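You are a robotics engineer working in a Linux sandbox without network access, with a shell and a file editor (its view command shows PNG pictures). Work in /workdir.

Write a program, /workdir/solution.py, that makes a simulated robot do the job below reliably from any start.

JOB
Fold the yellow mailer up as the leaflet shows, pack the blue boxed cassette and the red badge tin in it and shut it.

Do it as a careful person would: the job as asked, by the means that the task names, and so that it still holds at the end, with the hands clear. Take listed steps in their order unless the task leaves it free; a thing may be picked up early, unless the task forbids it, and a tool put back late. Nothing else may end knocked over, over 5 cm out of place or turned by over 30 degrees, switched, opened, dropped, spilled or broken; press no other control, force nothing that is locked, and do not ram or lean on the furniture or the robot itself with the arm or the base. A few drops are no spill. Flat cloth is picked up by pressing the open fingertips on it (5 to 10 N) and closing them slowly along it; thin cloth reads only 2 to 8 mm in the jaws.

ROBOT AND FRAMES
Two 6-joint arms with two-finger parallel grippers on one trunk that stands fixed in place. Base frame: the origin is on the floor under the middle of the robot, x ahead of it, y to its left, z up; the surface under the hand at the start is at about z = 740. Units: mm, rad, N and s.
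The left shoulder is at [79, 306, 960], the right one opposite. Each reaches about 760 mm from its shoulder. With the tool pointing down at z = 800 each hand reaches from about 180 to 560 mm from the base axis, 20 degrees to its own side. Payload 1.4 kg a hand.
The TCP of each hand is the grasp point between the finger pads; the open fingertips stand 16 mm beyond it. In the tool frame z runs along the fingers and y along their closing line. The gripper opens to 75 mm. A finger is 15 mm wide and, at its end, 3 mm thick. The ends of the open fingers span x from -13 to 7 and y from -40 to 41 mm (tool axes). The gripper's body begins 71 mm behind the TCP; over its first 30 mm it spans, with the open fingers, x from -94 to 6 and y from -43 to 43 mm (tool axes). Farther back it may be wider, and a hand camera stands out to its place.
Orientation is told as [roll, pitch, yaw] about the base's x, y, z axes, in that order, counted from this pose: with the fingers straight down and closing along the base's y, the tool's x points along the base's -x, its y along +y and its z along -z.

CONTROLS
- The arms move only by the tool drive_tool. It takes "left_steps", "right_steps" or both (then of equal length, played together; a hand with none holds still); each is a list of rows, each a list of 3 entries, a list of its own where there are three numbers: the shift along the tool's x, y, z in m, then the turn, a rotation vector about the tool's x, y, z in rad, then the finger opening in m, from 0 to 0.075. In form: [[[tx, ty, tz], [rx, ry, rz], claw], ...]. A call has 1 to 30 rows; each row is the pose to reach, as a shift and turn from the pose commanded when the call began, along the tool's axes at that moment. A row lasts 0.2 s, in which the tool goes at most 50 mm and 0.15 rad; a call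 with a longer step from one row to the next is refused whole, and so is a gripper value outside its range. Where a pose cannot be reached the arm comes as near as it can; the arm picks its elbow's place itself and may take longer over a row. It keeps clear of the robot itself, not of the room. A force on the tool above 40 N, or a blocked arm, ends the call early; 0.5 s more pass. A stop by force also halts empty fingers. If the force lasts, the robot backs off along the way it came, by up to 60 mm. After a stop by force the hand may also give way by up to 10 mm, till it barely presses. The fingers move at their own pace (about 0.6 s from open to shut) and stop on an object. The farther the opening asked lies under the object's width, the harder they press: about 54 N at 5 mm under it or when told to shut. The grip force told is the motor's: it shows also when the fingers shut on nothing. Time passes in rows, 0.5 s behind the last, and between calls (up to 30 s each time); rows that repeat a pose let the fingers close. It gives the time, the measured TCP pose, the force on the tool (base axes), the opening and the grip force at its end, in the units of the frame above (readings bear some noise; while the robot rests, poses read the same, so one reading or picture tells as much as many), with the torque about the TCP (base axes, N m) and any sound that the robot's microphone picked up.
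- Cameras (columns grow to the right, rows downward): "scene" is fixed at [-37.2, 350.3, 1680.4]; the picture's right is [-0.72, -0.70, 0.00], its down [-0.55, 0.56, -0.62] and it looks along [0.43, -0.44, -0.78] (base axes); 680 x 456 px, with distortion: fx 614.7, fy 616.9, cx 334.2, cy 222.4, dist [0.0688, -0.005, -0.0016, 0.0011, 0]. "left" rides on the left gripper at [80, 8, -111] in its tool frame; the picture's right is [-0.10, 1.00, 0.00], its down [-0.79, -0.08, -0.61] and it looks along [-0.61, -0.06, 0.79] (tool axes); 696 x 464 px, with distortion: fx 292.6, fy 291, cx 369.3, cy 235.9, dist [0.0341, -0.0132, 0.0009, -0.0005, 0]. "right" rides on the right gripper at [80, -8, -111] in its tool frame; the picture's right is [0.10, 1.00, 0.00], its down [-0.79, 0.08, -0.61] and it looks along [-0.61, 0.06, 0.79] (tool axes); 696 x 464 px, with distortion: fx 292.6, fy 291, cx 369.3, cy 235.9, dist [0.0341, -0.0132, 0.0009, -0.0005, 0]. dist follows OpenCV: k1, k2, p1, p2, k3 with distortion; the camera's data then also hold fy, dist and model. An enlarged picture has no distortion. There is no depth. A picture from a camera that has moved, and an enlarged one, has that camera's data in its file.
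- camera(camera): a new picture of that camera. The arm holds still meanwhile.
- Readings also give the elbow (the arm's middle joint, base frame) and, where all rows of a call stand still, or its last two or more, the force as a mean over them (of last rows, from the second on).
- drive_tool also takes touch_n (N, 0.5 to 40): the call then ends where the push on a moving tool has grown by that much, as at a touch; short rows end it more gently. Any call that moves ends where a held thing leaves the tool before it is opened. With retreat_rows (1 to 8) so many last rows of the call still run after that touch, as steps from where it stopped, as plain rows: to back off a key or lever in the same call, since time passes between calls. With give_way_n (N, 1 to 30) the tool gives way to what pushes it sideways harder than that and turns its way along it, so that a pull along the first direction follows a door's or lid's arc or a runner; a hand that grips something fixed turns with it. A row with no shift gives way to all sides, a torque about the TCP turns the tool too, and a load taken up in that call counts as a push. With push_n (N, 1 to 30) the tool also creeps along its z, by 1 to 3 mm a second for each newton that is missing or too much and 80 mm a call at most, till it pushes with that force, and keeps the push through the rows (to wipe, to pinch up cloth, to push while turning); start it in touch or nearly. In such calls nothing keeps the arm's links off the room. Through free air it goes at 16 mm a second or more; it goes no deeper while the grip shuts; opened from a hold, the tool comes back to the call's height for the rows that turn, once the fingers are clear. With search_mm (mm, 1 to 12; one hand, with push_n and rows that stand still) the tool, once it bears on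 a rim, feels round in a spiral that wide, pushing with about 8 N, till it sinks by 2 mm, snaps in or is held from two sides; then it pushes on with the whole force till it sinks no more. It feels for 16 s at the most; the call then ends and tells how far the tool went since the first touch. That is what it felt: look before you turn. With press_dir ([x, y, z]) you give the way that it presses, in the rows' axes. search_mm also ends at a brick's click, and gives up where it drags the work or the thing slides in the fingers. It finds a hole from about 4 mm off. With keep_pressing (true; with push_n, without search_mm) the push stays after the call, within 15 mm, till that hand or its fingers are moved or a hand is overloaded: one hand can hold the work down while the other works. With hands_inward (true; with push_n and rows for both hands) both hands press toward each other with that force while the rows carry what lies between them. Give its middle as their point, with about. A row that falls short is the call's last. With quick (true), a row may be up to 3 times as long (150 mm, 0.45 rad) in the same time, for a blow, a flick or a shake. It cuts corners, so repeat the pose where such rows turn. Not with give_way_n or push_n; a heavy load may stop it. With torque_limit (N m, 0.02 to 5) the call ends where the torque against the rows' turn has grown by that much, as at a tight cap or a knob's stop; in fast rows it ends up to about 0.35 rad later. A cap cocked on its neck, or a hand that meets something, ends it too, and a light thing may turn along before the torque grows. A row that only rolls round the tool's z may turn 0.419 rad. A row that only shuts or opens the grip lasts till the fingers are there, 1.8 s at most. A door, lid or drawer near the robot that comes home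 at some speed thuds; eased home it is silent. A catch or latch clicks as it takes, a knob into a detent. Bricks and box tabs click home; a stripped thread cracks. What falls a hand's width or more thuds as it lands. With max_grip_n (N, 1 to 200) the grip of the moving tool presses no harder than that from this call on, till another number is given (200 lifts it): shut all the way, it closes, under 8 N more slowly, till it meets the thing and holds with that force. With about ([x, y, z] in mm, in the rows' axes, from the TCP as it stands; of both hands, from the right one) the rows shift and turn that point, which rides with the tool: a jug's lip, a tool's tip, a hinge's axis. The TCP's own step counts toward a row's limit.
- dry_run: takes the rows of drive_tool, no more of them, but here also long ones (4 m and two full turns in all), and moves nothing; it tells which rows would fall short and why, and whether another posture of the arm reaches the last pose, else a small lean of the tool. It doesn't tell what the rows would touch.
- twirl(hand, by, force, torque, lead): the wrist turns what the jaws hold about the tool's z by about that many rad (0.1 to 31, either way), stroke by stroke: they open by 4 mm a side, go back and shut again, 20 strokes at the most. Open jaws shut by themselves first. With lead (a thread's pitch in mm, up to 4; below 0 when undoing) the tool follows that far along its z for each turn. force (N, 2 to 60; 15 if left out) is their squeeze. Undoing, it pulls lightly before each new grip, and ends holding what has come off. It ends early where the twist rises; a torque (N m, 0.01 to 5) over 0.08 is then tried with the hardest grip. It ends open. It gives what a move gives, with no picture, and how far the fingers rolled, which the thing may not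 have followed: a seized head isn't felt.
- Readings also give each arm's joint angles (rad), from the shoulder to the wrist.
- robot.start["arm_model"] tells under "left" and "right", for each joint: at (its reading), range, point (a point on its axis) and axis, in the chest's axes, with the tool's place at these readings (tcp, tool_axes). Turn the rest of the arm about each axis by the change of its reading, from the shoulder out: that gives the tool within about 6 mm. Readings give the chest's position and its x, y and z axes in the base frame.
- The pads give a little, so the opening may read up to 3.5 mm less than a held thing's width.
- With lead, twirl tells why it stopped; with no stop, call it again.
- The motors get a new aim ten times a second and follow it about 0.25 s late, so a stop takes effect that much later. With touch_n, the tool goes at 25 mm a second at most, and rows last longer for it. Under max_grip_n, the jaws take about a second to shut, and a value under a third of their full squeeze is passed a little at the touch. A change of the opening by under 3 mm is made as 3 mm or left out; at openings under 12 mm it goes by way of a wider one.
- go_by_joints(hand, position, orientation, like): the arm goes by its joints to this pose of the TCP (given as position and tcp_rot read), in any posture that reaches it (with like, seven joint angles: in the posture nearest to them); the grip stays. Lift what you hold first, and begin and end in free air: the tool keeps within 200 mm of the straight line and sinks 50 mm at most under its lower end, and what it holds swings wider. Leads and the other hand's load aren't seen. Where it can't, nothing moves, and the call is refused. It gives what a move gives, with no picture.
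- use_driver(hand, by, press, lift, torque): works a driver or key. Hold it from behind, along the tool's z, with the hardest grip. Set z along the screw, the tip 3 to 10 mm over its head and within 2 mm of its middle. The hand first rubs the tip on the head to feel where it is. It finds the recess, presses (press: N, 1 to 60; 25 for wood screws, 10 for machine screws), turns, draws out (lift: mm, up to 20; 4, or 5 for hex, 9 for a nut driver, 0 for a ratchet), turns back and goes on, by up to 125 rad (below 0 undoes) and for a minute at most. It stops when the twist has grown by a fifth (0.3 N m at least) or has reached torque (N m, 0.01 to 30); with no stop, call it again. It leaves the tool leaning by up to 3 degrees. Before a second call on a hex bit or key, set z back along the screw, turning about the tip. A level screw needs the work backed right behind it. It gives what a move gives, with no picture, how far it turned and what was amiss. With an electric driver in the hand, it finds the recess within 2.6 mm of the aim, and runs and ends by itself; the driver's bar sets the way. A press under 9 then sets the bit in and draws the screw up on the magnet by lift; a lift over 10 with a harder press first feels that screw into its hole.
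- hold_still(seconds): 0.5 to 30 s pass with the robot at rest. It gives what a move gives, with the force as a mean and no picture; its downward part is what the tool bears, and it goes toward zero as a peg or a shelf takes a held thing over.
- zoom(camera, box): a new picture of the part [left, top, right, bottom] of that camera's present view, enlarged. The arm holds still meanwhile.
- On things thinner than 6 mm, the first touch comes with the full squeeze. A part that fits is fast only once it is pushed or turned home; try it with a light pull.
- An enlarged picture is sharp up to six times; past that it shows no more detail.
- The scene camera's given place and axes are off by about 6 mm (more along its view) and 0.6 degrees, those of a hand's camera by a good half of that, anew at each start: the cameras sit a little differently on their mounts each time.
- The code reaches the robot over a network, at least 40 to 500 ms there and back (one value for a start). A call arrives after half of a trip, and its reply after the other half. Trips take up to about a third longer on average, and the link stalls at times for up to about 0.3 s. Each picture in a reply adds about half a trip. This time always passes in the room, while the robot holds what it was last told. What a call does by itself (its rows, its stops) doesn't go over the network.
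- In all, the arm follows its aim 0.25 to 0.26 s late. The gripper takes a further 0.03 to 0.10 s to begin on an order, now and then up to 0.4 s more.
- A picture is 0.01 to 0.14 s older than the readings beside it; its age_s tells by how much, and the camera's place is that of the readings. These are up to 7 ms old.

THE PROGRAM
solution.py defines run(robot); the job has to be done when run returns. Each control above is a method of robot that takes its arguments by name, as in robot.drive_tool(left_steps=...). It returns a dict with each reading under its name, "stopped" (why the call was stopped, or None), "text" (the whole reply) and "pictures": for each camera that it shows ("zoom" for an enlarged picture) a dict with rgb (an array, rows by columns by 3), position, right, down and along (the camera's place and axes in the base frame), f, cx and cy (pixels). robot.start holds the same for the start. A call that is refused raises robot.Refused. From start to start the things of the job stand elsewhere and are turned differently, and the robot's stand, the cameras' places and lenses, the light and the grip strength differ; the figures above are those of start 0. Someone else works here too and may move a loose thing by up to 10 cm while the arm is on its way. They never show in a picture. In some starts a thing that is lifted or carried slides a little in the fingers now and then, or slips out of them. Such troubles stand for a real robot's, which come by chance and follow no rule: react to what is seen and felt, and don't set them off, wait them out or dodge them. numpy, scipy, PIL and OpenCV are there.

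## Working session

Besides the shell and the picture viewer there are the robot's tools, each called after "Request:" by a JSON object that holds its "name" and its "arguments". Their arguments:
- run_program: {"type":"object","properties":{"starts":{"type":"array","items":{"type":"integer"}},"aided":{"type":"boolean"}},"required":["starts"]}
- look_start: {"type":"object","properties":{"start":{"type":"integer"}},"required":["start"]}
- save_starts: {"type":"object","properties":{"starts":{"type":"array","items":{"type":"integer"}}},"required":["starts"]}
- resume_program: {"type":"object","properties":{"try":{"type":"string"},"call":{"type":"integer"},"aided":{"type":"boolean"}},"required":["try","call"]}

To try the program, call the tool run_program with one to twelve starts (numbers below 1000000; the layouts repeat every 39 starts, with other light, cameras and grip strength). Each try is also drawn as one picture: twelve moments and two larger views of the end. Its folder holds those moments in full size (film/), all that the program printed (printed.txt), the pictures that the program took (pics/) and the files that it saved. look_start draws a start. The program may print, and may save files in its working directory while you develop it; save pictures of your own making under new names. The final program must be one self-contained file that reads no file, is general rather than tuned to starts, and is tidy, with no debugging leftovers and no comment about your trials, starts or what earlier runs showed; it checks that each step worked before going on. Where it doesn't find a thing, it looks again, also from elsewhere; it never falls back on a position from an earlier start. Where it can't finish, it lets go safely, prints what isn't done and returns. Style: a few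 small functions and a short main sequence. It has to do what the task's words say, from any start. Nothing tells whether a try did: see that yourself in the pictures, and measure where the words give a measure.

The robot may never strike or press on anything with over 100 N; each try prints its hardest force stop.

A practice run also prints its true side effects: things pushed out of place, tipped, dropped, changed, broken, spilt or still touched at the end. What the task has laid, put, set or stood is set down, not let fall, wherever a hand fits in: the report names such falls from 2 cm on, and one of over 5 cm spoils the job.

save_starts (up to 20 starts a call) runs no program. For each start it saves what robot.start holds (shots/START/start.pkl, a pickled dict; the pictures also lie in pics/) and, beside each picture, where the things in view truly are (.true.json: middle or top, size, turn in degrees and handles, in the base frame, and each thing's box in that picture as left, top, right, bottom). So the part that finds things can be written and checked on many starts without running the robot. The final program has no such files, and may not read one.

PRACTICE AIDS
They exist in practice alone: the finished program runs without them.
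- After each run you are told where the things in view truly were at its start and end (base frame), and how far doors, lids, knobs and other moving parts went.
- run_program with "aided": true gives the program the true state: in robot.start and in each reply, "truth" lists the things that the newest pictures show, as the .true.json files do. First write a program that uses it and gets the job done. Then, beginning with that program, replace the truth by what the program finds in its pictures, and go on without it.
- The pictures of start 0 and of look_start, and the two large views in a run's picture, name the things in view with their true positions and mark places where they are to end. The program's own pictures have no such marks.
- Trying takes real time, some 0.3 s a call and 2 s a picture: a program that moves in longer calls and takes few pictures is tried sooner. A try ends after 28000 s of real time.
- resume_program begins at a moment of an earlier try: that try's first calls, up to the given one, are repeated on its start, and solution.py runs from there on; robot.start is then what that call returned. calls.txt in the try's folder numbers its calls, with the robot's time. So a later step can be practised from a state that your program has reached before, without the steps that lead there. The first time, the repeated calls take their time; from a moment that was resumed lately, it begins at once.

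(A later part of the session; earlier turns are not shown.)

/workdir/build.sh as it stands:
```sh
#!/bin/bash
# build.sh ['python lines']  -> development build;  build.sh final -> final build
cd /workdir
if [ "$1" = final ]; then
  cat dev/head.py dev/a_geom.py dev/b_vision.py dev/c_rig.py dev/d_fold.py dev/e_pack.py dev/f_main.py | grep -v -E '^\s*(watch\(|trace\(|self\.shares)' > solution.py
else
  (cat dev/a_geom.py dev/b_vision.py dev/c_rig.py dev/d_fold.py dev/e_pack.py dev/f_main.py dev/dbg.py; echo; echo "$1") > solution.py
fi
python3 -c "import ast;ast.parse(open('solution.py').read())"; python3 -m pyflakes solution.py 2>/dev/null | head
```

Request:
{"name": "run_program", "arguments": {"starts": [38,36,20,24,7,1], "aided": true}}

```text
start 38: the program ran to its end; ended at 405 s after 269 calls; force stops 0; side effects: none; picture: runs/080_start38/film.png
truly, at the start (base frame, mm): yellow mailer middle [422.0, -80.0, 741.0], turned -135.0 degrees; blue boxed cassette middle [437.0, 193.0, 783.0], turned -90.0 degrees; yellow mailer inside top [425.0, -83.0, 743.0], turned -135.0 degrees; red badge tin middle [362.0, -369.0, 749.0], turned 168.0 degrees; yellow mailer right back ear middle [407.0, -212.0, 741.0], turned to 0.0 degrees (shut 90.0, open 0.0); yellow mailer right wall top middle [317.0, -184.0, 741.0], turned to 0.0 degrees (shut 90.0, open 0.0); yellow mailer right outer wall middle [341.0, -160.0, 741.0], turned to -0.0 degrees (shut 90.0, open 0.0); yellow mailer right inner wall middle [293.0, -207.0, 741.0], turned to 0.0 degrees (shut 90.0, open 0.0); yellow mailer right lid wing middle [473.0, -266.0, 741.0], turned to 0.0 degrees (shut 90.0, open 0.0); yellow mailer right front ear middle [290.0, -94.0, 741.0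], turned to -0.0 degrees (shut 90.0, open 0.0); yellow mailer back wall middle [482.0, -140.0, 741.0], turned to -0.0 degrees (shut 90.0, open 0.0); yellow mailer lid middle [540.0, -199.0, 741.0], turned to -0.0 degrees (shut 90.0, open 0.0); yellow mailer front wall middle [363.0, -20.0, 741.0], turned to 0.0 degrees (shut 90.0, open 0.0); yellow mailer tuck flap middle [596.0, -255.0, 741.0], turned to -0.0 degrees (shut 90.0, open 0.0); yellow mailer left back ear middle [554.0, -66.0, 741.0], turned to 0.0 degrees (shut 90.0, open 0.0); cassette stand middle [437.0, 193.0, 750.0], turned -90.0 degrees
truly, at the end (base frame, mm): yellow mailer middle [369.0, -163.0, 741.0], turned 178.0 degrees; blue boxed cassette middle [437.0, 193.0, 783.0], turned -90.0 degrees; yellow mailer inside top [369.0, -167.0, 743.0], turned 178.0 degrees; red badge tin middle [423.0, -490.0, 749.0], turned 167.0 degrees; yellow mailer tuck flap middle [366.0, -282.0, 916.0], turned to 28.3 degrees (shut 90.0, open 0.0); yellow mailer lid middle [367.0, -250.0, 846.0], turned to -29.5 degrees (shut 90.0, open 0.0); yellow mailer right lid wing middle [272.0, -247.0, 847.0], turned to 1.1 degrees (shut 90.0, open 0.0); yellow mailer left lid wing middle [461.0, -253.0, 846.0], turned to 0.1 degrees (shut 90.0, open 0.0); yellow mailer front wall middle [372.0, -85.0, 759.0], turned to 35.6 degrees (shut 90.0, open 0.0); yellow mailer back wall middle [368.0, -219.0, 772.0], turned to 86.0 degrees (shut 90.0, open 0.0); yellow mailer right back ear middle [266.0, -227.0, 770.0], turned to -26.9 degrees (shut 90.0, open 0.0); yellow mailer right front ear middle [268.0, -83.0, 758.0], turned to 0.0 degrees (shut 90.0, open 0.0); yellow mailer left back ear middle [468.0, -233.0, 770.0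], turned to -26.9 degrees (shut 90.0, open 0.0); yellow mailer left front ear middle [475.0, -89.0, 759.0], turned to 0.3 degrees (shut 90.0, open 0.0); yellow mailer right outer wall middle [255.0, -160.0, 742.0], turned to 0.2 degrees (shut 90.0, open 0.0); cassette stand middle [437.0, 193.0, 750.0], turned -90.0 degrees
truly, parts that move: yellow mailer right back ear turns from 90 (shut) to 0 (open) degrees: 0 at the start, -56.1 to 1.4 on the way, -26.9 at the end; yellow mailer right wall top turns from 90 (shut) to 0 (open) degrees: 0 at the start, -0.5 to 5.4 on the way, -0.3 at the end; yellow mailer right outer wall turns from 90 (shut) to 0 (open) degrees: -0 at the start, -0.1 to 0.6 on the way, 0.2 at the end; yellow mailer right inner wall turns from 90 (shut) to 0 (open) degrees: 0 at the start, 0 to 52.5 on the way, 22.4 at the end; yellow mailer right lid wing turns from 90 (shut) to 0 (open) degrees: 0 at the start, -0.1 to 1.1 on the way, 1.1 at the end; yellow mailer right front ear turns from 90 (shut) to 0 (open) degrees: -0 at the start, -0 to -0 on the way, 0 at the end; yellow mailer back wall turns from 90 (shut) to 0 (open) degrees: -0 at the start, -0 to 153.8 on the way, 86 at the end; yellow mailer lid turns from 90 (shut) to 0 (open) degrees: -0 at the start, -56.7 to 29.8 on the way, -29.5 at the end
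DONE 404.8

start 36: the program ran to its end; ended at 463 s after 302 calls; force stops 0; side effects: none; picture: runs/080_start36/film.png
truly, at the start (base frame, mm): yellow mailer middle [381.0, -47.0, 741.0], turned -151.0 degrees; blue boxed cassette middle [342.0, 178.0, 783.0], turned -88.0 degrees; yellow mailer inside top [383.0, -50.0, 743.0], turned -151.0 degrees; red badge tin middle [320.0, -380.0, 749.0], turned 170.0 degrees; yellow mailer right back ear middle [332.0, -170.0, 741.0], turned to 0.0 degrees (shut 90.0, open 0.0); yellow mailer right lid wing middle [381.0, -239.0, 741.0], turned to 0.0 degrees (shut 90.0, open 0.0); order slip middle [470.0, 680.0, 880.0], its own corners [[365.0, 754.0, 880.0], [365.0, 606.0, 880.0], [575.0, 606.0, 880.0], [575.0, 754.0, 880.0]], 99% lying open; yellow mailer right wall top middle [252.0, -119.0, 741.0], turned to 0.0 degrees (shut 90.0, open 0.0); yellow mailer right outer wall middle [282.0, -103.0, 741.0], turned to -0.0 degrees (shut 90.0, open 0.0); yellow mailer right inner wall middle [224.0, -135.0, 741.0], turned to 0.0 degrees (shut 90.0, open 0.0); yellow mailer lid middle [463.0, -193.0, 741.0], turned to -0.0 degrees (shut 90.0, open 0.0); yellow mailer back wall middle [423.0, -120.0, 741.0], turned to -0.0 degrees (shut 90.0, open 0.0); yellow mailer tuck flap middle [502.0, -262.0, 741.0], turned to -0.0 degrees (shut 90.0, open 0.0); yellow mailer right front ear middle [250.0, -25.0, 741.0], turned to -0.0 degrees (shut 90.0, open 0.0); yellow mailer left lid wing middle [546.0, -147.0, 741.0], turned to 0.0 degrees (shut 90.0, open 0.0); yellow mailer left back ear middle [512.0, -68.0, 741.0], turned to 0.0 degrees (shut 90.0, open 0.0)
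truly, at the end (base frame, mm): yellow mailer middle [373.0, -163.0, 741.0], turned 177.0 degrees; blue boxed cassette middle [342.0, 178.0, 783.0], turned -88.0 degrees; yellow mailer inside top [373.0, -167.0, 743.0], turned 177.0 degrees; red badge tin middle [429.0, -499.0, 749.0], turned 170.0 degrees; yellow mailer tuck flap middle [366.0, -285.0, 916.0], turned to 20.9 degrees (shut 90.0, open 0.0); yellow mailer lid middle [368.0, -250.0, 846.0], turned to -29.5 degrees (shut 90.0, open 0.0); yellow mailer right lid wing middle [274.0, -244.0, 847.0], turned to 1.3 degrees (shut 90.0, open 0.0); yellow mailer left lid wing middle [462.0, -256.0, 846.0], turned to 0.1 degrees (shut 90.0, open 0.0); yellow mailer back wall middle [370.0, -219.0, 772.0], turned to 85.9 degrees (shut 90.0, open 0.0); yellow mailer right front ear middle [274.0, -79.0, 758.0], turned to 0.0 degrees (shut 90.0, open 0.0); yellow mailer front wall middle [378.0, -84.0, 759.0], turned to 34.7 degrees (shut 90.0, open 0.0); yellow mailer right back ear middle [268.0, -223.0, 770.0], turned to -24.8 degrees (shut 90.0, open 0.0); yellow mailer left back ear middle [470.0, -235.0, 770.0], turned to -24.8 degrees (shut 90.0, open 0.0); cassette stand middle [342.0, 178.0, 750.0], turned -88.0 degrees; yellow mailer left front ear middle [481.0, -91.0, 758.0], turned to 0.0 degrees (shut 90.0, open 0.0); yellow mailer right outer wall middle [259.0, -156.0, 742.0], turned to 0.1 degrees (shut 90.0, open 0.0)
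truly, parts that move: yellow mailer right back ear turns from 90 (shut) to 0 (open) degrees: 0 at the start, -47.5 to 1.4 on the way, -24.8 at the end; yellow mailer right lid wing turns from 90 (shut) to 0 (open) degrees: 0 at the start, -0.1 to 1.4 on the way, 1.3 at the end; yellow mailer right wall top turns from 90 (shut) to 0 (open) degrees: 0 at the start, -0.7 to 5.5 on the way, -0.4 at the end; yellow mailer right outer wall turns from 90 (shut) to 0 (open) degrees: -0 at the start, -0.1 to 0.5 on the way, 0.1 at the end; yellow mailer right inner wall turns from 90 (shut) to 0 (open) degrees: 0 at the start, 0 to 52.8 on the way, 21.5 at the end; yellow mailer lid turns from 90 (shut) to 0 (open) degrees: -0 at the start, -54.8 to 9.7 on the way, -29.5 at the end; yellow mailer back wall turns from 90 (shut) to 0 (open) degrees: -0 at the start, -0 to 152 on the way, 85.9 at the end; yellow mailer tuck flap turns from 90 (shut) to 0 (open) degrees: -0 at the start, -0.1 to 64.6 on the way, 20.9 at the end
DONE 462.4

start 20: the program ran to its end; ended at 422 s after 292 calls; force stops 0; side effects: none; picture: runs/080_start20/film.png
truly, at the start (base frame, mm): yellow mailer middle [469.0, -95.0, 741.0], turned -80.0 degrees; blue boxed cassette middle [525.0, 244.0, 783.0], turned -90.0 degrees; yellow mailer inside top [473.0, -95.0, 743.0], turned -80.0 degrees; red badge tin middle [519.0, -387.0, 749.0], turned 164.0 degrees; yellow mailer front wall middle [386.0, -110.0, 741.0], turned to 0.0 degrees (shut 90.0, open 0.0); yellow mailer right front ear middle [406.0, -212.0, 741.0], turned to -0.0 degrees (shut 90.0, open 0.0); yellow mailer left front ear middle [369.0, -8.0, 741.0], turned to -0.0 degrees (shut 90.0, open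 0.0); yellow mailer right outer wall middle [489.0, -208.0, 741.0], turned to -0.0 degrees (shut 90.0, open 0.0); yellow mailer right wall top middle [495.0, -241.0, 741.0], turned to 0.0 degrees (shut 90.0, open 0.0); yellow mailer left outer wall middle [449.0, 17.0, 741.0], turned to -0.0 degrees (shut 90.0, open 0.0); yellow mailer right inner wall middle [501.0, -274.0, 741.0], turned to 0.0 degrees (shut 90.0, open 0.0); yellow mailer left wall top middle [443.0, 50.0, 741.0], turned to 0.0 degrees (shut 90.0, open 0.0); yellow mailer back wall middle [553.0, -80.0, 741.0], turned to -0.0 degrees (shut 90.0, open 0.0); yellow mailer right back ear middle [569.0, -183.0, 741.0], turned to 0.0 degrees (shut 90.0, open 0.0); yellow mailer left inner wall middle [437.0, 83.0, 741.0], turned to 0.0 degrees (shut 90.0, open 0.0); cassette stand middle [525.0, 244.0, 750.0], turned -90.0 degrees
truly, at the end (base frame, mm): yellow mailer middle [420.0, -94.0, 741.0], turned -179.0 degrees; blue boxed cassette middle [525.0, 244.0, 783.0], turned -90.0 degrees; yellow mailer inside top [420.0, -98.0, 743.0], turned -179.0 degrees; red badge tin middle [495.0, -441.0, 749.0], turned 165.0 degrees; yellow mailer tuck flap middle [421.0, -201.0, 921.0], turned to 24.4 degrees (shut 90.0, open 0.0); yellow mailer right lid wing middle [326.0, -175.0, 849.0], turned to 1.3 degrees (shut 90.0, open 0.0); yellow mailer lid middle [421.0, -174.0, 848.0], turned to -28.5 degrees (shut 90.0, open 0.0); yellow mailer left lid wing middle [515.0, -172.0, 849.0], turned to 0.3 degrees (shut 90.0, open 0.0); yellow mailer back wall middle [420.0, -148.0, 772.0], turned to 89.6 degrees (shut 90.0, open 0.0); yellow mailer front wall middle [419.0, -15.0, 758.0], turned to 33.7 degrees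 (shut 90.0, open 0.0); yellow mailer right front ear middle [315.0, -17.0, 758.0], turned to 0.0 degrees (shut 90.0, open 0.0); yellow mailer left back ear middle [520.0, -160.0, 771.0], turned to -34.0 degrees (shut 90.0, open 0.0); yellow mailer left front ear middle [522.0, -14.0, 758.0], turned to 0.0 degrees (shut 90.0, open 0.0); yellow mailer right outer wall middle [306.0, -95.0, 742.0], turned to 0.0 degrees (shut 90.0, open 0.0); cassette stand middle [525.0, 244.0, 750.0], turned -90.0 degrees; yellow mailer right inner wall middle [243.0, -96.0, 757.0], turned to 30.4 degrees (shut 90.0, open 0.0)
truly, parts that move: yellow mailer front wall turns from 90 (shut) to 0 (open) degrees: 0 at the start, 0 to 72.9 on the way, 33.7 at the end; yellow mailer right front ear turns from 90 (shut) to 0 (open) degrees: -0 at the start, -0 to -0 on the way, 0 at the end; yellow mailer left front ear turns from 90 (shut) to 0 (open) degrees: -0 at the start, -0 to 0.1 on the way, 0 at the end; yellow mailer right outer wall turns from 90 (shut) to 0 (open) degrees: -0 at the start, -0.3 to 0.7 on the way, 0 at the end; yellow mailer right wall top turns from 90 (shut) to 0 (open) degrees: 0 at the start, -2.1 to 5.2 on the way, -0 at the end; yellow mailer left outer wall turns from 90 (shut) to 0 (open) degrees: -0 at the start, -0.1 to 0.2 on the way, 0 at the end; yellow mailer right inner wall turns from 90 (shut) to 0 (open) degrees: 0 at the start, 0 to 77 on the way, 30.4 at the end; yellow mailer left wall top turns from 90 (shut) to 0 (open) degrees: 0 at the start, -0.5 to 5.7 on the way, -0.5 at the end
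DONE 421.6

start 24: the program ran to its end; ended at 386 s after 274 calls; force stops 0; side effects: none; picture: runs/080_start24/film.png
truly, at the start (base frame, mm): yellow mailer middle [274.0, 66.0, 741.0], turned -81.0 degrees; blue boxed cassette middle [363.0, 383.0, 783.0], turned -92.0 degrees; yellow mailer inside top [278.0, 66.0, 743.0], turned -81.0 degrees; red badge tin middle [346.0, -272.0, 749.0], turned -171.0 degrees; yellow mailer right wall top middle [298.0, -80.0, 741.0], turned to 0.0 degrees (shut 90.0, open 0.0); yellow mailer right inner wall middle [303.0, -113.0, 741.0], turned to 0.0 degrees (shut 90.0, open 0.0); yellow mailer right outer wall middle [292.0, -47.0, 741.0], turned to -0.0 degrees (shut 90.0, open 0.0); yellow mailer left back ear middle [339.0, 181.0, 741.0], turned to 0.0 degrees (shut 90.0, open 0.0); yellow mailer right back ear middle [373.0, -23.0, 741.0], turned to 0.0 degrees (shut 90.0, open 0.0); yellow mailer left lid wing middle [424.0, 186.0, 741.0], turned to 0.0 degrees (shut 90.0, open 0.0); yellow mailer left wall top middle [249.0, 211.0, 741.0], turned to 0.0 degrees (shut 90.0, open 0.0); yellow mailer left inner wall middle [244.0, 244.0, 741.0], turned to 0.0 degrees (shut 90.0, open 0.0); yellow mailer left outer wall middle [255.0, 178.0, 741.0], turned to -0.0 degrees (shut 90.0, open 0.0); yellow mailer right front ear middle [209.0, -50.0, 741.0], turned to -0.0 degrees (shut 90.0, open 0.0); yellow mailer right lid wing middle [455.0, 0.0, 741.0], turned to 0.0 degrees (shut 90.0, open 0.0); cassette stand middle [363.0, 383.0, 750.0], turned -92.0 degrees
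truly, at the end (base frame, mm): yellow mailer middle [379.0, -64.0, 741.0], turned -179.0 degrees; blue boxed cassette middle [363.0, 383.0, 783.0], turned -92.0 degrees; yellow mailer inside top [379.0, -68.0, 743.0], turned -179.0 degrees; red badge tin middle [439.0, -402.0, 749.0], turned -174.0 degrees; yellow mailer tuck flap middle [382.0, -175.0, 920.0], turned to 22.8 degrees (shut 90.0, open 0.0); yellow mailer lid middle [381.0, -146.0, 848.0], turned to -28.3 degrees (shut 90.0, open 0.0); yellow mailer right lid wing middle [287.0, -147.0, 848.0], turned to 1.2 degrees (shut 90.0, open 0.0); yellow mailer left lid wing middle [475.0, -144.0, 848.0], turned to 0.1 degrees (shut 90.0, open 0.0); yellow mailer right back ear middle [280.0, -133.0, 770.0], turned to -30.2 degrees (shut 90.0, open 0.0); yellow mailer back wall middle [380.0, -118.0, 772.0], turned to 88.3 degrees (shut 90.0, open 0.0); yellow mailer front wall middle [378.0, 17.0, 757.0], turned to 30.1 degrees (shut 90.0, open 0.0); yellow mailer right front ear middle [274.0, 13.0, 756.0], turned to 0.0 degrees (shut 90.0, open 0.0); yellow mailer left back ear middle [481.0, -128.0, 770.0], turned to -30.2 degrees (shut 90.0, open 0.0); yellow mailer left front ear middle [481.0, 18.0, 756.0], turned to 0.0 degrees (shut 90.0, open 0.0); yellow mailer right outer wall middle [265.0, -66.0, 742.0], turned to 0.0 degrees (shut 90.0, open 0.0); yellow mailer right wall top middle [231.0, -67.0, 742.0], turned to -0.1 degrees (shut 90.0, open 0.0)
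truly, parts that move: yellow mailer right wall top turns from 90 (shut) to 0 (open) degrees: 0 at the start, -0.9 to 5.4 on the way, -0.1 at the end; yellow mailer right inner wall turns from 90 (shut) to 0 (open) degrees: 0 at the start, 0 to 53.1 on the way, 21.2 at the end; yellow mailer right outer wall turns from 90 (shut) to 0 (open) degrees: -0 at the start, -0.1 to 0.8 on the way, 0 at the end; yellow mailer left back ear turns from 90 (shut) to 0 (open) degrees: 0 at the start, -55.3 to 0.2 on the way, -30.2 at the end; yellow mailer right back ear turns from 90 (shut) to 0 (open) degrees: 0 at the start, -55.3 to 1.4 on the way, -30.2 at the end; yellow mailer left lid wing turns from 90 (shut) to 0 (open) degrees: 0 at the start, 0 to 0.1 on the way, 0.1 at the end; yellow mailer left wall top turns from 90 (shut) to 0 (open) degrees: 0 at the start, -0.5 to 5.6 on the way, -0.4 at the end; yellow mailer left inner wall turns from 90 (shut) to 0 (open) degrees: 0 at the start, 0 to 57.1 on the way, 24.9 at the end
DONE 385.3

start 7: the program ran to its end; ended at 499 s after 325 calls; force stops 0; side effects: none; picture: runs/080_start7/film.png
truly, at the start (base frame, mm): yellow mailer middle [464.0, 51.0, 741.0], turned -108.0 degrees; blue boxed cassette middle [552.0, 429.0, 783.0], turned -91.0 degrees; yellow mailer inside top [467.0, 50.0, 743.0], turned -108.0 degrees; red badge tin middle [472.0, -216.0, 749.0], turned -176.0 degrees; yellow mailer right front ear middle [353.0, -22.0, 741.0], turned to -0.0 degrees (shut 90.0, open 0.0); yellow mailer right wall top middle [419.0, -90.0, 741.0], turned to 0.0 degrees (shut 90.0, open 0.0); yellow mailer right inner wall middle [408.0, -121.0, 741.0], turned to 0.0 degrees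 (shut 90.0, open 0.0); yellow mailer right outer wall middle [429.0, -57.0, 741.0], turned to -0.0 degrees (shut 90.0, open 0.0); yellow mailer front wall middle [383.0, 77.0, 741.0], turned to 0.0 degrees (shut 90.0, open 0.0); yellow mailer right back ear middle [511.0, -73.0, 741.0], turned to 0.0 degrees (shut 90.0, open 0.0); yellow mailer left front ear middle [416.0, 175.0, 741.0], turned to -0.0 degrees (shut 90.0, open 0.0); yellow mailer back wall middle [544.0, 26.0, 741.0], turned to -0.0 degrees (shut 90.0, open 0.0); yellow mailer left outer wall middle [498.0, 160.0, 741.0], turned to -0.0 degrees (shut 90.0, open 0.0); cassette stand middle [552.0, 429.0, 750.0], turned -91.0 degrees; yellow mailer right lid wing middle [595.0, -90.0, 741.0], turned to 0.0 degrees (shut 90.0, open 0.0); yellow mailer left wall top middle [508.0, 192.0, 741.0], turned to 0.0 degrees (shut 90.0, open 0.0)
truly, at the end (base frame, mm): yellow mailer middle [436.0, -111.0, 741.0], turned 174.0 degrees; blue boxed cassette middle [552.0, 429.0, 783.0], turned -91.0 degrees; yellow mailer inside top [435.0, -115.0, 743.0], turned 174.0 degrees; red badge tin middle [483.0, -418.0, 749.0], turned -176.0 degrees; yellow mailer tuck flap middle [424.0, -212.0, 925.0], turned to 20.0 degrees (shut 90.0, open 0.0); yellow mailer lid middle [427.0, -188.0, 850.0], turned to -22.7 degrees (shut 90.0, open 0.0); yellow mailer right lid wing middle [333.0, -178.0, 851.0], turned to 0.9 degrees (shut 90.0, open 0.0); yellow mailer left lid wing middle [521.0, -199.0, 851.0], turned to 0.1 degrees (shut 90.0, open 0.0); yellow mailer back wall middle [430.0, -166.0, 772.0], turned to 88.3 degrees (shut 90.0, open 0.0); yellow mailer right front ear middle [341.0, -21.0, 757.0], turned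 to 0.0 degrees (shut 90.0, open 0.0); yellow mailer front wall middle [444.0, -32.0, 757.0], turned to 31.2 degrees (shut 90.0, open 0.0); yellow mailer right back ear middle [328.0, -166.0, 770.0], turned to -27.9 degrees (shut 90.0, open 0.0); yellow mailer left back ear middle [529.0, -188.0, 770.0], turned to -27.9 degrees (shut 90.0, open 0.0); yellow mailer left front ear middle [547.0, -44.0, 757.0], turned to -0.0 degrees (shut 90.0, open 0.0); yellow mailer right outer wall middle [322.0, -99.0, 742.0], turned to 0.0 degrees (shut 90.0, open 0.0); yellow mailer right inner wall middle [260.0, -92.0, 756.0], turned to 29.8 degrees (shut 90.0, open 0.0)
truly, parts that move: yellow mailer right front ear turns from 90 (shut) to 0 (open) degrees: -0 at the start, -0 to -0 on the way, 0 at the end; yellow mailer right wall top turns from 90 (shut) to 0 (open) degrees: 0 at the start, -2.2 to 5.3 on the way, -0.2 at the end; yellow mailer right inner wall turns from 90 (shut) to 0 (open) degrees: 0 at the start, 0 to 69.8 on the way, 29.8 at the end; yellow mailer right outer wall turns from 90 (shut) to 0 (open) degrees: -0 at the start, -0.1 to 0.4 on the way, 0 at the end; yellow mailer front wall turns from 90 (shut) to 0 (open) degrees: 0 at the start, 0 to 68.3 on the way, 31.2 at the end; yellow mailer right back ear turns from 90 (shut) to 0 (open) degrees: 0 at the start, -51.9 to 0.7 on the way, -27.9 at the end; yellow mailer left front ear turns from 90 (shut) to 0 (open) degrees: -0 at the start, -0 to 0.1 on the way, -0 at the end; yellow mailer back wall turns from 90 (shut) to 0 (open) degrees: -0 at the start, -0.1 to 152.9 on the way, 88.3 at the end
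DONE 498.4

start 1: the program ran to its end; ended at 477 s after 296 calls; force stops 1, the hardest at 40 N; side effects: none; picture: runs/080_start1/film.png
truly, at the start (base frame, mm): yellow mailer middle [380.0, -99.0, 741.0], turned -87.0 degrees; blue boxed cassette middle [346.0, 243.0, 783.0], turned -89.0 degrees; yellow mailer inside top [384.0, -98.0, 743.0], turned -87.0 degrees; red badge tin middle [313.0, -359.0, 749.0], turned 164.0 degrees; yellow mailer left front ear middle [290.0, 0.0, 741.0], turned to -0.0 degrees (shut 90.0, open 0.0); yellow mailer left wall top middle [371.0, 49.0, 741.0], turned to 0.0 degrees (shut 90.0, open 0.0); yellow mailer left inner wall middle [369.0, 82.0, 741.0], turned to 0.0 degrees (shut 90.0, open 0.0); yellow mailer left outer wall middle [373.0, 15.0, 741.0], turned to -0.0 degrees (shut 90.0, open 0.0); yellow mailer right front ear middle [303.0, -207.0, 741.0], turned to -0.0 degrees (shut 90.0, open 0.0); yellow mailer right outer wall middle [387.0, -213.0, 741.0], turned to -0.0 degrees (shut 90.0, open 0.0); yellow mailer right wall top middle [389.0, -246.0, 741.0], turned to 0.0 degrees (shut 90.0, open 0.0); yellow mailer front wall middle [296.0, -104.0, 741.0], turned to 0.0 degrees (shut 90.0, open 0.0); yellow mailer right inner wall middle [391.0, -280.0, 741.0], turned to 0.0 degrees (shut 90.0, open 0.0); yellow mailer left back ear middle [456.0, 10.0, 741.0], turned to 0.0 degrees (shut 90.0, open 0.0); yellow mailer right back ear middle [469.0, -197.0, 741.0], turned to 0.0 degrees (shut 90.0, open 0.0); cassette stand middle [346.0, 243.0, 750.0], turned -89.0 degrees
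truly, at the end (base frame, mm): yellow mailer middle [391.0, -82.0, 741.0], turned 172.0 degrees; blue boxed cassette middle [346.0, 243.0, 783.0], turned -89.0 degrees; yellow mailer inside top [390.0, -86.0, 743.0], turned 172.0 degrees; red badge tin middle [435.0, -435.0, 749.0], turned 164.0 degrees; yellow mailer tuck flap middle [376.0, -189.0, 922.0], turned to 20.7 degrees (shut 90.0, open 0.0); yellow mailer lid middle [379.0, -163.0, 849.0], turned to -23.6 degrees (shut 90.0, open 0.0); yellow mailer left lid wing middle [473.0, -176.0, 849.0], turned to 0.1 degrees (shut 90.0, open 0.0); yellow mailer right front ear middle [300.0, 10.0, 758.0], turned to 0.0 degrees (shut 90.0, open 0.0); yellow mailer back wall middle [383.0, -138.0, 772.0], turned to 86.6 degrees (shut 90.0, open 0.0); yellow mailer front wall middle [402.0, -4.0, 759.0], turned to 34.7 degrees (shut 90.0, open 0.0); cassette stand middle [346.0, 243.0, 750.0], turned -89.0 degrees; yellow mailer left back ear middle [482.0, -162.0, 770.0], turned to -24.5 degrees (shut 90.0, open 0.0); yellow mailer left front ear middle [505.0, -20.0, 758.0], turned to -0.1 degrees (shut 90.0, open 0.0); yellow mailer right inner wall middle [218.0, -57.0, 760.0], turned to 37.8 degrees (shut 90.0, open 0.0); yellow mailer right outer wall middle [278.0, -66.0, 742.0], turned to 0.0 degrees (shut 90.0, open 0.0); yellow mailer right wall top middle [245.0, -61.0, 742.0], turned to -0.1 degrees (shut 90.0, open 0.0)
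truly, parts that move: yellow mailer left front ear turns from 90 (shut) to 0 (open) degrees: -0 at the start, -0.1 to -0 on the way, -0.1 at the end; yellow mailer left wall top turns from 90 (shut) to 0 (open) degrees: 0 at the start, -0.8 to 5.8 on the way, -0.8 at the end; yellow mailer left inner wall turns from 90 (shut) to 0 (open) degrees: 0 at the start, 0 to 18.3 on the way, 18.1 at the end; yellow mailer left outer wall turns from 90 (shut) to 0 (open) degrees: -0 at the start, -0.1 to 0.3 on the way, 0.1 at the end; yellow mailer right front ear turns from 90 (shut) to 0 (open) degrees: -0 at the start, -0 to -0 on the way, 0 at the end; yellow mailer right outer wall turns from 90 (shut) to 0 (open) degrees: -0 at the start, -0.1 to 0.7 on the way, 0 at the end; yellow mailer right wall top turns from 90 (shut) to 0 (open) degrees: 0 at the start, -0.8 to 8.9 on the way, -0.1 at the end; yellow mailer front wall turns from 90 (shut) to 0 (open) degrees: 0 at the start, 0 to 74.3 on the way, 34.7 at the end
DONE 476.4
```

```bash
cd /workdir; grep -H -E 'PROBLEM|FORCE|NOT FOUND' runs/080_start*/log.txt | cut -c1-250; echo; ./lg 080:38 'STEP lifting the ends' 200 | tail -22; echo; ./lg 080:1 'STEP lifting the side' 200 | head -40
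```

```text
runs/080_start1/log.txt:   [165] row 4 (right hand): FORCE 40 N  | 
runs/080_start20/log.txt:[110] look r NOT FOUND [13, 22] 0s box [ 399. -146.  -87.] err [26. 17. -8.] innR 20/36!
runs/080_start20/log.txt:[110] PROBLEM the mailer does not look as it should survey:830 < pinch_up:1006 < lift_flaps:1018 t=139.8

[141] turn -53.1 at [109 114.2 -1.4]
[151] look r [92] 0s box [331 -138 -133] err [6 4 0]
[155] turn -47.1 at [-72 247.7 -1.4]
[165] look r [91] 0s box [355 -124 -163] err [8 3 0]
[169] turn -17.1 at [-72 247.4 -1.4]
[177] look r [89] 0s box [366 -120 183] err [4 5 0]
[182] look r [94] 0s box [362 -119 184] err [2 2 1]
[192] look r [91] 0s box [360 -109 184] err [1 3 1] front 16/17
[195] look r [93] 0s box [361 -108 184] err [2 4 1]
[205] look r [89] 0s box [359 -106 182] err [1 3 1] front 35/36
[212] look r [87] 0s box [359 -105 182] err [1 6 1]
[216] look r [90] 0s box [376 -143 -179] err [2 5 1]
[221] look r [92] 0s box [373 -141 -179] err [1 6 1]
[232] look r [96] 0s box [382 -152 -183] err [0 4 1] tuck 14/14
[235] look r [95] 0s box [384 -153 -183] err [2 3 1]
[245] look r [92] 0s box [374 -156 -180] err [4 3 1] tuck 33/34
[245] STEP raising the back wall t=345.0
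[251] look r [87] 0s box [373 -159 -181] err [3 5 0]
 [258] | the left forearm leant on something, up to 4 N
[263] bent r tips [-27 -0 31 -27 -0 31] lead [9 8 5] F [-2 -8 3] gap 0.0 back=153 lid=-56 tuck=19 beR=-53 beL=-53
[269] look lr [88] 0s box [375 -155 -180] err [6 8 2] back 86/86 lid -29/-30 tuck 27/28 beR -15/-27! beL -27/-27
DONE 404.8

[40] STEP lifting the side strips t=52.1
[47] look r [87] 0s box [373 -94 -86] err [-7 5 1]
[54] look r [89] 0s box [337 -144 -86] err [-6 3 0]
[59] look r [90] 0s box [336 -144 -86] err [-6 2 0]
[69] look r [92] 0s box [331 -148 -83] err [-6 3 1] innR 16/16
[72] look r [90] 0s box [331 -149 -84] err [-6 2 0]
[82] look r [92] 0s box [325 -158 -81] err [-5 3 0] innR 41/41
[88] look r [89] 0s box [324 -159 -81] err [-6 4 0]
[94] look r [89] 0s box [330 -145 -81] err [-7 4 1]
[98] turn -9.2 at [198.3 52.9 -1.4]
[106] look r [89] 0s box [326 -141 -91] err [-4 1 0]
[111] look r [87] 0s box [324 -139 -90] err [-6 2 1]
[123] look r [87] 0s box [324 -135 -91] err [-6 4 0] innL 18/18
[123] STEP lifting the ends t=184.5
[129] look r [89] 0s box [322 -136 -91] err [-8 4 -0]
[132] turn -24.7 at [153.7 55.6 -1.4]
[141] look r [92] 0s box [322 -132 -97] err [-5 3 0]
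[145] turn -51.0 at [109.1 114.3 -1.4]
[155] look r [12, 96] 0s box [315 -97 -124] err [-6 2 -0]
[160] look r [91] 0s box [334 -107 -123] err [-8 5 1]
[164] turn -34.7 at [109.3 114.1 -1.4]
 [165] row 4 (right hand): FORCE 40 N | 
[173] look r [90] 0s box [348 -62 -150] err [-4 4 -0]
[182] look r [92] 0s box [344 -61 -150] err [-8 5 0]
[186] look r [91] 0s box [352 -90 -152] err [-6 5 0]
[191] turn -28.4 at [-71.8 246.9 -1.4]
[200] look r [87] 0s box [367 -89 181] err [-2 3 -0]
[205] look r [92] 0s box [361 -88 181] err [-7 3 0]
[215] look r [96] 0s box [360 -75 182] err [-8 2 -0] front 7/7
[218] look r [93] 0s box [360 -73 182] err [-8 4 0]
[229] look r [94] 0s box [360 -71 182] err [-8 2 1] front 15/15
[232] look r [92] 0s box [361 -69 182] err [-7 4 1]
[243] look r [92] 0s box [359 -65 180] err [-9 2 1] front 35/35
[246] look r [90] 0s box [360 -63 179] err [-8 4 0]
[257] look r [89] 0s box [369 -72 176] err [-13 4 1] tuck 8/8
[260] look r [92] 0s box [370 -73 176] err [-12 3 1]
[271] look r [90] 0s box [378 -76 173] err [-14 5 1] tuck 28/28
[271] STEP raising the back wall t=412.3
[278] look r [92] 0s box [382 -78 172] err [-9 4 0]
[290] bent r tips [-30 -9 29 -30 -9 29] lead [16 4 -2] F [-7 -8 7] gap 0.0 back=152 lid=-46 tuck=13 beR=-48 beL=-48
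```

```bash
cd /workdir && ./build.sh final && cp solution.py bak/final_081.py && rm -rf bak/dev_081 && cp -r dev bak/dev_081 && diff bak/final_076.py solution.py | wc -l && grep -n -E 'trace|watch|truly|pickle|open\(' solution.py
```

```text
46
385:        """Where a tool truly is at these readings."""
690:        """The joint readings at which the tool truly has this pose."""
```

Request:
{"name": "run_program", "arguments": {"starts": [233,270,301,313,375,410,436,505,515,567,610,624]}}

```text
start 233: the program ran to its end; ended at 1269 s after 702 calls; force stops 0; side effects: none; picture: runs/081_start233/film.png
truly, at the start (base frame, mm): yellow mailer middle [422.0, -80.0, 741.0], turned -135.0 degrees; blue boxed cassette middle [437.0, 193.0, 783.0], turned -90.0 degrees; yellow mailer inside top [425.0, -83.0, 743.0], turned -135.0 degrees; red badge tin middle [362.0, -369.0, 749.0], turned 168.0 degrees; yellow mailer right wall top middle [317.0, -184.0, 741.0], turned to 0.0 degrees (shut 90.0, open 0.0); yellow mailer right inner wall middle [293.0, -207.0, 741.0], turned to 0.0 degrees (shut 90.0, open 0.0); yellow mailer right outer wall middle [341.0, -160.0, 741.0], turned to -0.0 degrees (shut 90.0, open 0.0); yellow mailer right front ear middle [290.0, -94.0, 741.0], turned to -0.0 degrees (shut 90.0, open 0.0); yellow mailer right back ear middle [407.0, -212.0, 741.0], turned to 0.0 degrees (shut 90.0, open 0.0); yellow mailer front wall middle [363.0, -20.0, 741.0], turned to 0.0 degrees (shut 90.0, open 0.0); yellow mailer back wall middle [482.0, -140.0, 741.0], turned to -0.0 degrees (shut 90.0, open 0.0); yellow mailer right lid wing middle [473.0, -266.0, 741.0], turned to 0.0 degrees (shut 90.0, open 0.0);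 cassette stand middle [437.0, 193.0, 750.0], turned -90.0 degrees; order slip middle [520.0, 680.0, 880.0], its own corners [[415.0, 754.0, 880.0], [415.0, 606.0, 880.0], [625.0, 606.0, 880.0], [625.0, 754.0, 880.0]], 99% lying open; yellow mailer lid middle [540.0, -199.0, 741.0], turned to -0.0 degrees (shut 90.0, open 0.0); yellow mailer left front ear middle [438.0, 52.0, 741.0], turned to -0.0 degrees (shut 90.0, open 0.0)
truly, at the end (base frame, mm): yellow mailer left wall top middle [390.0, 71.0, 802.0], turned to 92.7 degrees (shut 90.0, open 0.0); yellow mailer right wall top middle [389.0, -89.0, 803.0], turned to 86.9 degrees (shut 90.0, open 0.0); yellow mailer left outer wall middle [390.0, 75.0, 772.0], turned to 89.6 degrees (shut 90.0, open 0.0); yellow mailer right outer wall middle [389.0, -93.0, 772.0], turned to 89.6 degrees (shut 90.0, open 0.0); yellow mailer left inner wall middle [390.0, 67.0, 772.0], turned to 86.6 degrees (shut 90.0, open 0.0); yellow mailer left lid wing middle [391.0, 61.0, 778.0], turned to 95.7 degrees (shut 90.0, open 0.0); yellow mailer right inner wall middle [389.0, -85.0, 773.0], turned to 92.4 degrees (shut 90.0, open 0.0); yellow mailer right lid wing middle [390.0, -79.0, 778.0], turned to 96.2 degrees (shut 90.0, open 0.0); cassette stand middle [439.0, 193.0, 750.0], turned -90.0 degrees; yellow mailer lid middle [389.0, -9.0, 800.0], turned to 91.3 degrees (shut 90.0, open 0.0); yellow mailer front wall middle [335.0, -9.0, 772.0], turned to 89.2 degrees (shut 90.0, open 0.0); yellow mailer tuck flap middle [338.0, -9.0, 771.0], turned to 88.3 degrees (shut 90.0, open 0.0); yellow mailer back wall middle [443.0, -9.0, 772.0], turned to 91.2 degrees (shut 90.0, open 0.0)
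truly, parts that move: yellow mailer right wall top turns from 90 (shut) to 0 (open) degrees: 0 at the start, -1.2 to 98.8 on the way, 86.9 at the end; yellow mailer right inner wall turns from 90 (shut) to 0 (open) degrees: 0 at the start, 0 to 107.6 on the way, 92.4 at the end; yellow mailer right outer wall turns from 90 (shut) to 0 (open) degrees: -0 at the start, -0.1 to 90.7 on the way, 89.6 at the end; yellow mailer right front ear turns from 90 (shut) to 0 (open) degrees: -0 at the start, -24.5 to 160.1 on the way, 89.5 at the end; yellow mailer right back ear turns from 90 (shut) to 0 (open) degrees: 0 at the start, -55 to 157.7 on the way, 89.5 at the end; yellow mailer front wall turns from 90 (shut) to 0 (open) degrees: 0 at the start, 0 to 145.2 on the way, 89.2 at the end; yellow mailer back wall turns from 90 (shut) to 0 (open) degrees: -0 at the start, -0 to 153.6 on the way, 91.2 at the end; yellow mailer right lid wing turns from 90 (shut) to 0 (open) degrees: 0 at the start, -0.1 to 160.9 on the way, 96.2 at the end

start 270: the program ran to its end; ended at 1216 s after 677 calls; force stops 0; side effects: none; picture: runs/081_start270/film.png
truly, at the start (base frame, mm): yellow mailer middle [381.0, -47.0, 741.0], turned -151.0 degrees; blue boxed cassette middle [342.0, 178.0, 783.0], turned -88.0 degrees; yellow mailer inside top [383.0, -50.0, 743.0], turned -151.0 degrees; red badge tin middle [320.0, -380.0, 749.0], turned 170.0 degrees; yellow mailer right lid wing middle [381.0, -239.0, 741.0], turned to 0.0 degrees (shut 90.0, open 0.0); yellow mailer right back ear middle [332.0, -170.0, 741.0], turned to 0.0 degrees (shut 90.0, open 0.0); yellow mailer right wall top middle [252.0, -119.0, 741.0], turned to 0.0 degrees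 (shut 90.0, open 0.0); yellow mailer right outer wall middle [282.0, -103.0, 741.0], turned to -0.0 degrees (shut 90.0, open 0.0); yellow mailer right inner wall middle [224.0, -135.0, 741.0], turned to 0.0 degrees (shut 90.0, open 0.0); yellow mailer lid middle [463.0, -193.0, 741.0], turned to -0.0 degrees (shut 90.0, open 0.0); yellow mailer back wall middle [423.0, -120.0, 741.0], turned to -0.0 degrees (shut 90.0, open 0.0); order slip middle [470.0, 680.0, 880.0], its own corners [[365.0, 754.0, 880.0], [365.0, 606.0, 880.0], [575.0, 606.0, 880.0], [575.0, 754.0, 880.0]], 99% lying open; yellow mailer tuck flap middle [502.0, -262.0, 741.0], turned to -0.0 degrees (shut 90.0, open 0.0); cassette stand middle [342.0, 178.0, 750.0], turned -88.0 degrees; yellow mailer right front ear middle [250.0, -25.0, 741.0], turned to -0.0 degrees (shut 90.0, open 0.0); yellow mailer left lid wing middle [546.0, -147.0, 741.0], turned to 0.0 degrees (shut 90.0, open 0.0)
truly, at the end (base frame, mm): yellow mailer middle [368.0, -3.0, 741.0], turned -90.0 degrees; yellow mailer right wall top middle [368.0, -83.0, 803.0], turned to 88.3 degrees (shut 90.0, open 0.0); yellow mailer left wall top middle [369.0, 78.0, 802.0], turned to 92.0 degrees (shut 90.0, open 0.0); cassette stand middle [345.0, 178.0, 750.0], turned -88.0 degrees; yellow mailer right outer wall middle [368.0, -86.0, 772.0], turned to 89.5 degrees (shut 90.0, open 0.0); yellow mailer left outer wall middle [369.0, 81.0, 772.0], turned to 89.6 degrees (shut 90.0, open 0.0); yellow mailer right inner wall middle [368.0, -79.0, 773.0], turned to 91.0 degrees (shut 90.0, open 0.0); yellow mailer right lid wing middle [369.0, -72.0, 778.0], turned to 97.5 degrees (shut 90.0, open 0.0); yellow mailer left inner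 wall middle [369.0, 74.0, 772.0], turned to 87.3 degrees (shut 90.0, open 0.0); yellow mailer left lid wing middle [370.0, 67.0, 778.0], turned to 97.0 degrees (shut 90.0, open 0.0); yellow mailer lid middle [369.0, -3.0, 800.0], turned to 91.3 degrees (shut 90.0, open 0.0); yellow mailer front wall middle [314.0, -2.0, 772.0], turned to 89.2 degrees (shut 90.0, open 0.0); yellow mailer tuck flap middle [317.0, -2.0, 771.0], turned to 88.3 degrees (shut 90.0, open 0.0); yellow mailer back wall middle [422.0, -3.0, 772.0], turned to 91.2 degrees (shut 90.0, open 0.0); mailer leaflet middle [739.0, -168.0, 873.0], turned -102.0 degrees
truly, parts that move: yellow mailer right lid wing turns from 90 (shut) to 0 (open) degrees: 0 at the start, -0.1 to 163.2 on the way, 97.5 at the end; yellow mailer right back ear turns from 90 (shut) to 0 (open) degrees: 0 at the start, -45.1 to 152 on the way, 89.5 at the end; yellow mailer right wall top turns from 90 (shut) to 0 (open) degrees: 0 at the start, -0.1 to 98.6 on the way, 88.3 at the end; yellow mailer right outer wall turns from 90 (shut) to 0 (open) degrees: -0 at the start, -0.1 to 90.7 on the way, 89.5 at the end; yellow mailer right inner wall turns from 90 (shut) to 0 (open) degrees: 0 at the start, -0.1 to 106.7 on the way, 91 at the end; yellow mailer lid turns from 90 (shut) to 0 (open) degrees: -0 at the start, -52.6 to 91.4 on the way, 91.3 at the end; yellow mailer back wall turns from 90 (shut) to 0 (open) degrees: -0 at the start, -0.2 to 151.3 on the way, 91.2 at the end; yellow mailer tuck flap turns from 90 (shut) to 0 (open) degrees: -0 at the start, -0.1 to 116.1 on the way, 88.3 at the end

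start 301: the program ran to its end; ended at 1175 s after 653 calls; force stops 0; side effects: none; picture: runs/081_start301/film.png
truly, at the start (base frame, mm): yellow mailer middle [349.0, -12.0, 741.0], turned -26.0 degrees; blue boxed cassette middle [334.0, 305.0, 783.0], turned -89.0 degrees; yellow mailer inside top [351.0, -8.0, 743.0], turned -26.0 degrees; red badge tin middle [337.0, -291.0, 749.0], turned 164.0 degrees; yellow mailer front wall middle [312.0, -87.0, 741.0], turned to 0.0 degrees (shut 90.0, open 0.0); yellow mailer right front ear middle [405.0, -132.0, 741.0], turned to -0.0 degrees (shut 90.0, open 0.0); yellow mailer left back ear middle [293.0, 109.0, 741.0], turned to 0.0 degrees (shut 90.0, open 0.0); yellow mailer left lid wing middle [339.0, 181.0, 741.0], turned to 0.0 degrees (shut 90.0, open 0.0); yellow mailer left front ear middle [219.0, -40.0, 741.0], turned to -0.0 degrees (shut 90.0, open 0.0); yellow mailer right outer wall middle [451.0, -62.0, 741.0], turned to -0.0 degrees (shut 90.0, open 0.0); yellow mailer lid middle [424.0, 138.0, 741.0], turned to -0.0 degrees (shut 90.0, open 0.0); yellow mailer left outer wall middle [247.0, 39.0, 741.0], turned to -0.0 degrees (shut 90.0, open 0.0); yellow mailer back wall middle [387.0, 64.0, 741.0], turned to -0.0 degrees (shut 90.0, open 0.0); yellow mailer left wall top middle [217.0, 54.0, 741.0], turned to -0.0 degrees (shut 90.0, open 0.0); yellow mailer left inner wall middle [187.0, 69.0, 741.0], turned to 0.0 degrees (shut 90.0, open 0.0); yellow mailer right wall top middle [482.0, -77.0, 741.0], turned to 0.0 degrees (shut 90.0, open 0.0)
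truly, at the end (base frame, mm): yellow mailer left wall top middle [388.0, 75.0, 803.0], turned to 86.6 degrees (shut 90.0, open 0.0); yellow mailer right wall top middle [384.0, -86.0, 803.0], turned to 87.4 degrees (shut 90.0, open 0.0); yellow mailer left outer wall middle [388.0, 78.0, 772.0], turned to 89.6 degrees (shut 90.0, open 0.0); yellow mailer right outer wall middle [384.0, -89.0, 772.0], turned to 89.5 degrees (shut 90.0, open 0.0); yellow mailer left inner wall middle [388.0, 71.0, 773.0], turned to 93.1 degrees (shut 90.0, open 0.0); yellow mailer left lid wing middle [389.0, 64.0, 778.0], turned to 96.2 degrees (shut 90.0, open 0.0); yellow mailer right inner wall middle [384.0, -82.0, 773.0], turned to 91.9 degrees (shut 90.0, open 0.0); yellow mailer right lid wing middle [385.0, -75.0, 778.0], turned to 96.2 degrees (shut 90.0, open 0.0); cassette stand middle [336.0, 305.0, 750.0], turned -88.0 degrees; yellow mailer lid middle [386.0, -6.0, 800.0], turned to 91.3 degrees (shut 90.0, open 0.0); yellow mailer front wall middle [332.0, -4.0, 772.0], turned to 89.2 degrees (shut 90.0, open 0.0); yellow mailer tuck flap middle [335.0, -4.0, 771.0], turned to 88.3 degrees (shut 90.0, open 0.0); yellow mailer back wall middle [439.0, -7.0, 772.0], turned to 91.2 degrees (shut 90.0, open 0.0); mailer leaflet middle [760.0, 45.0, 873.0], turned -92.0 degrees
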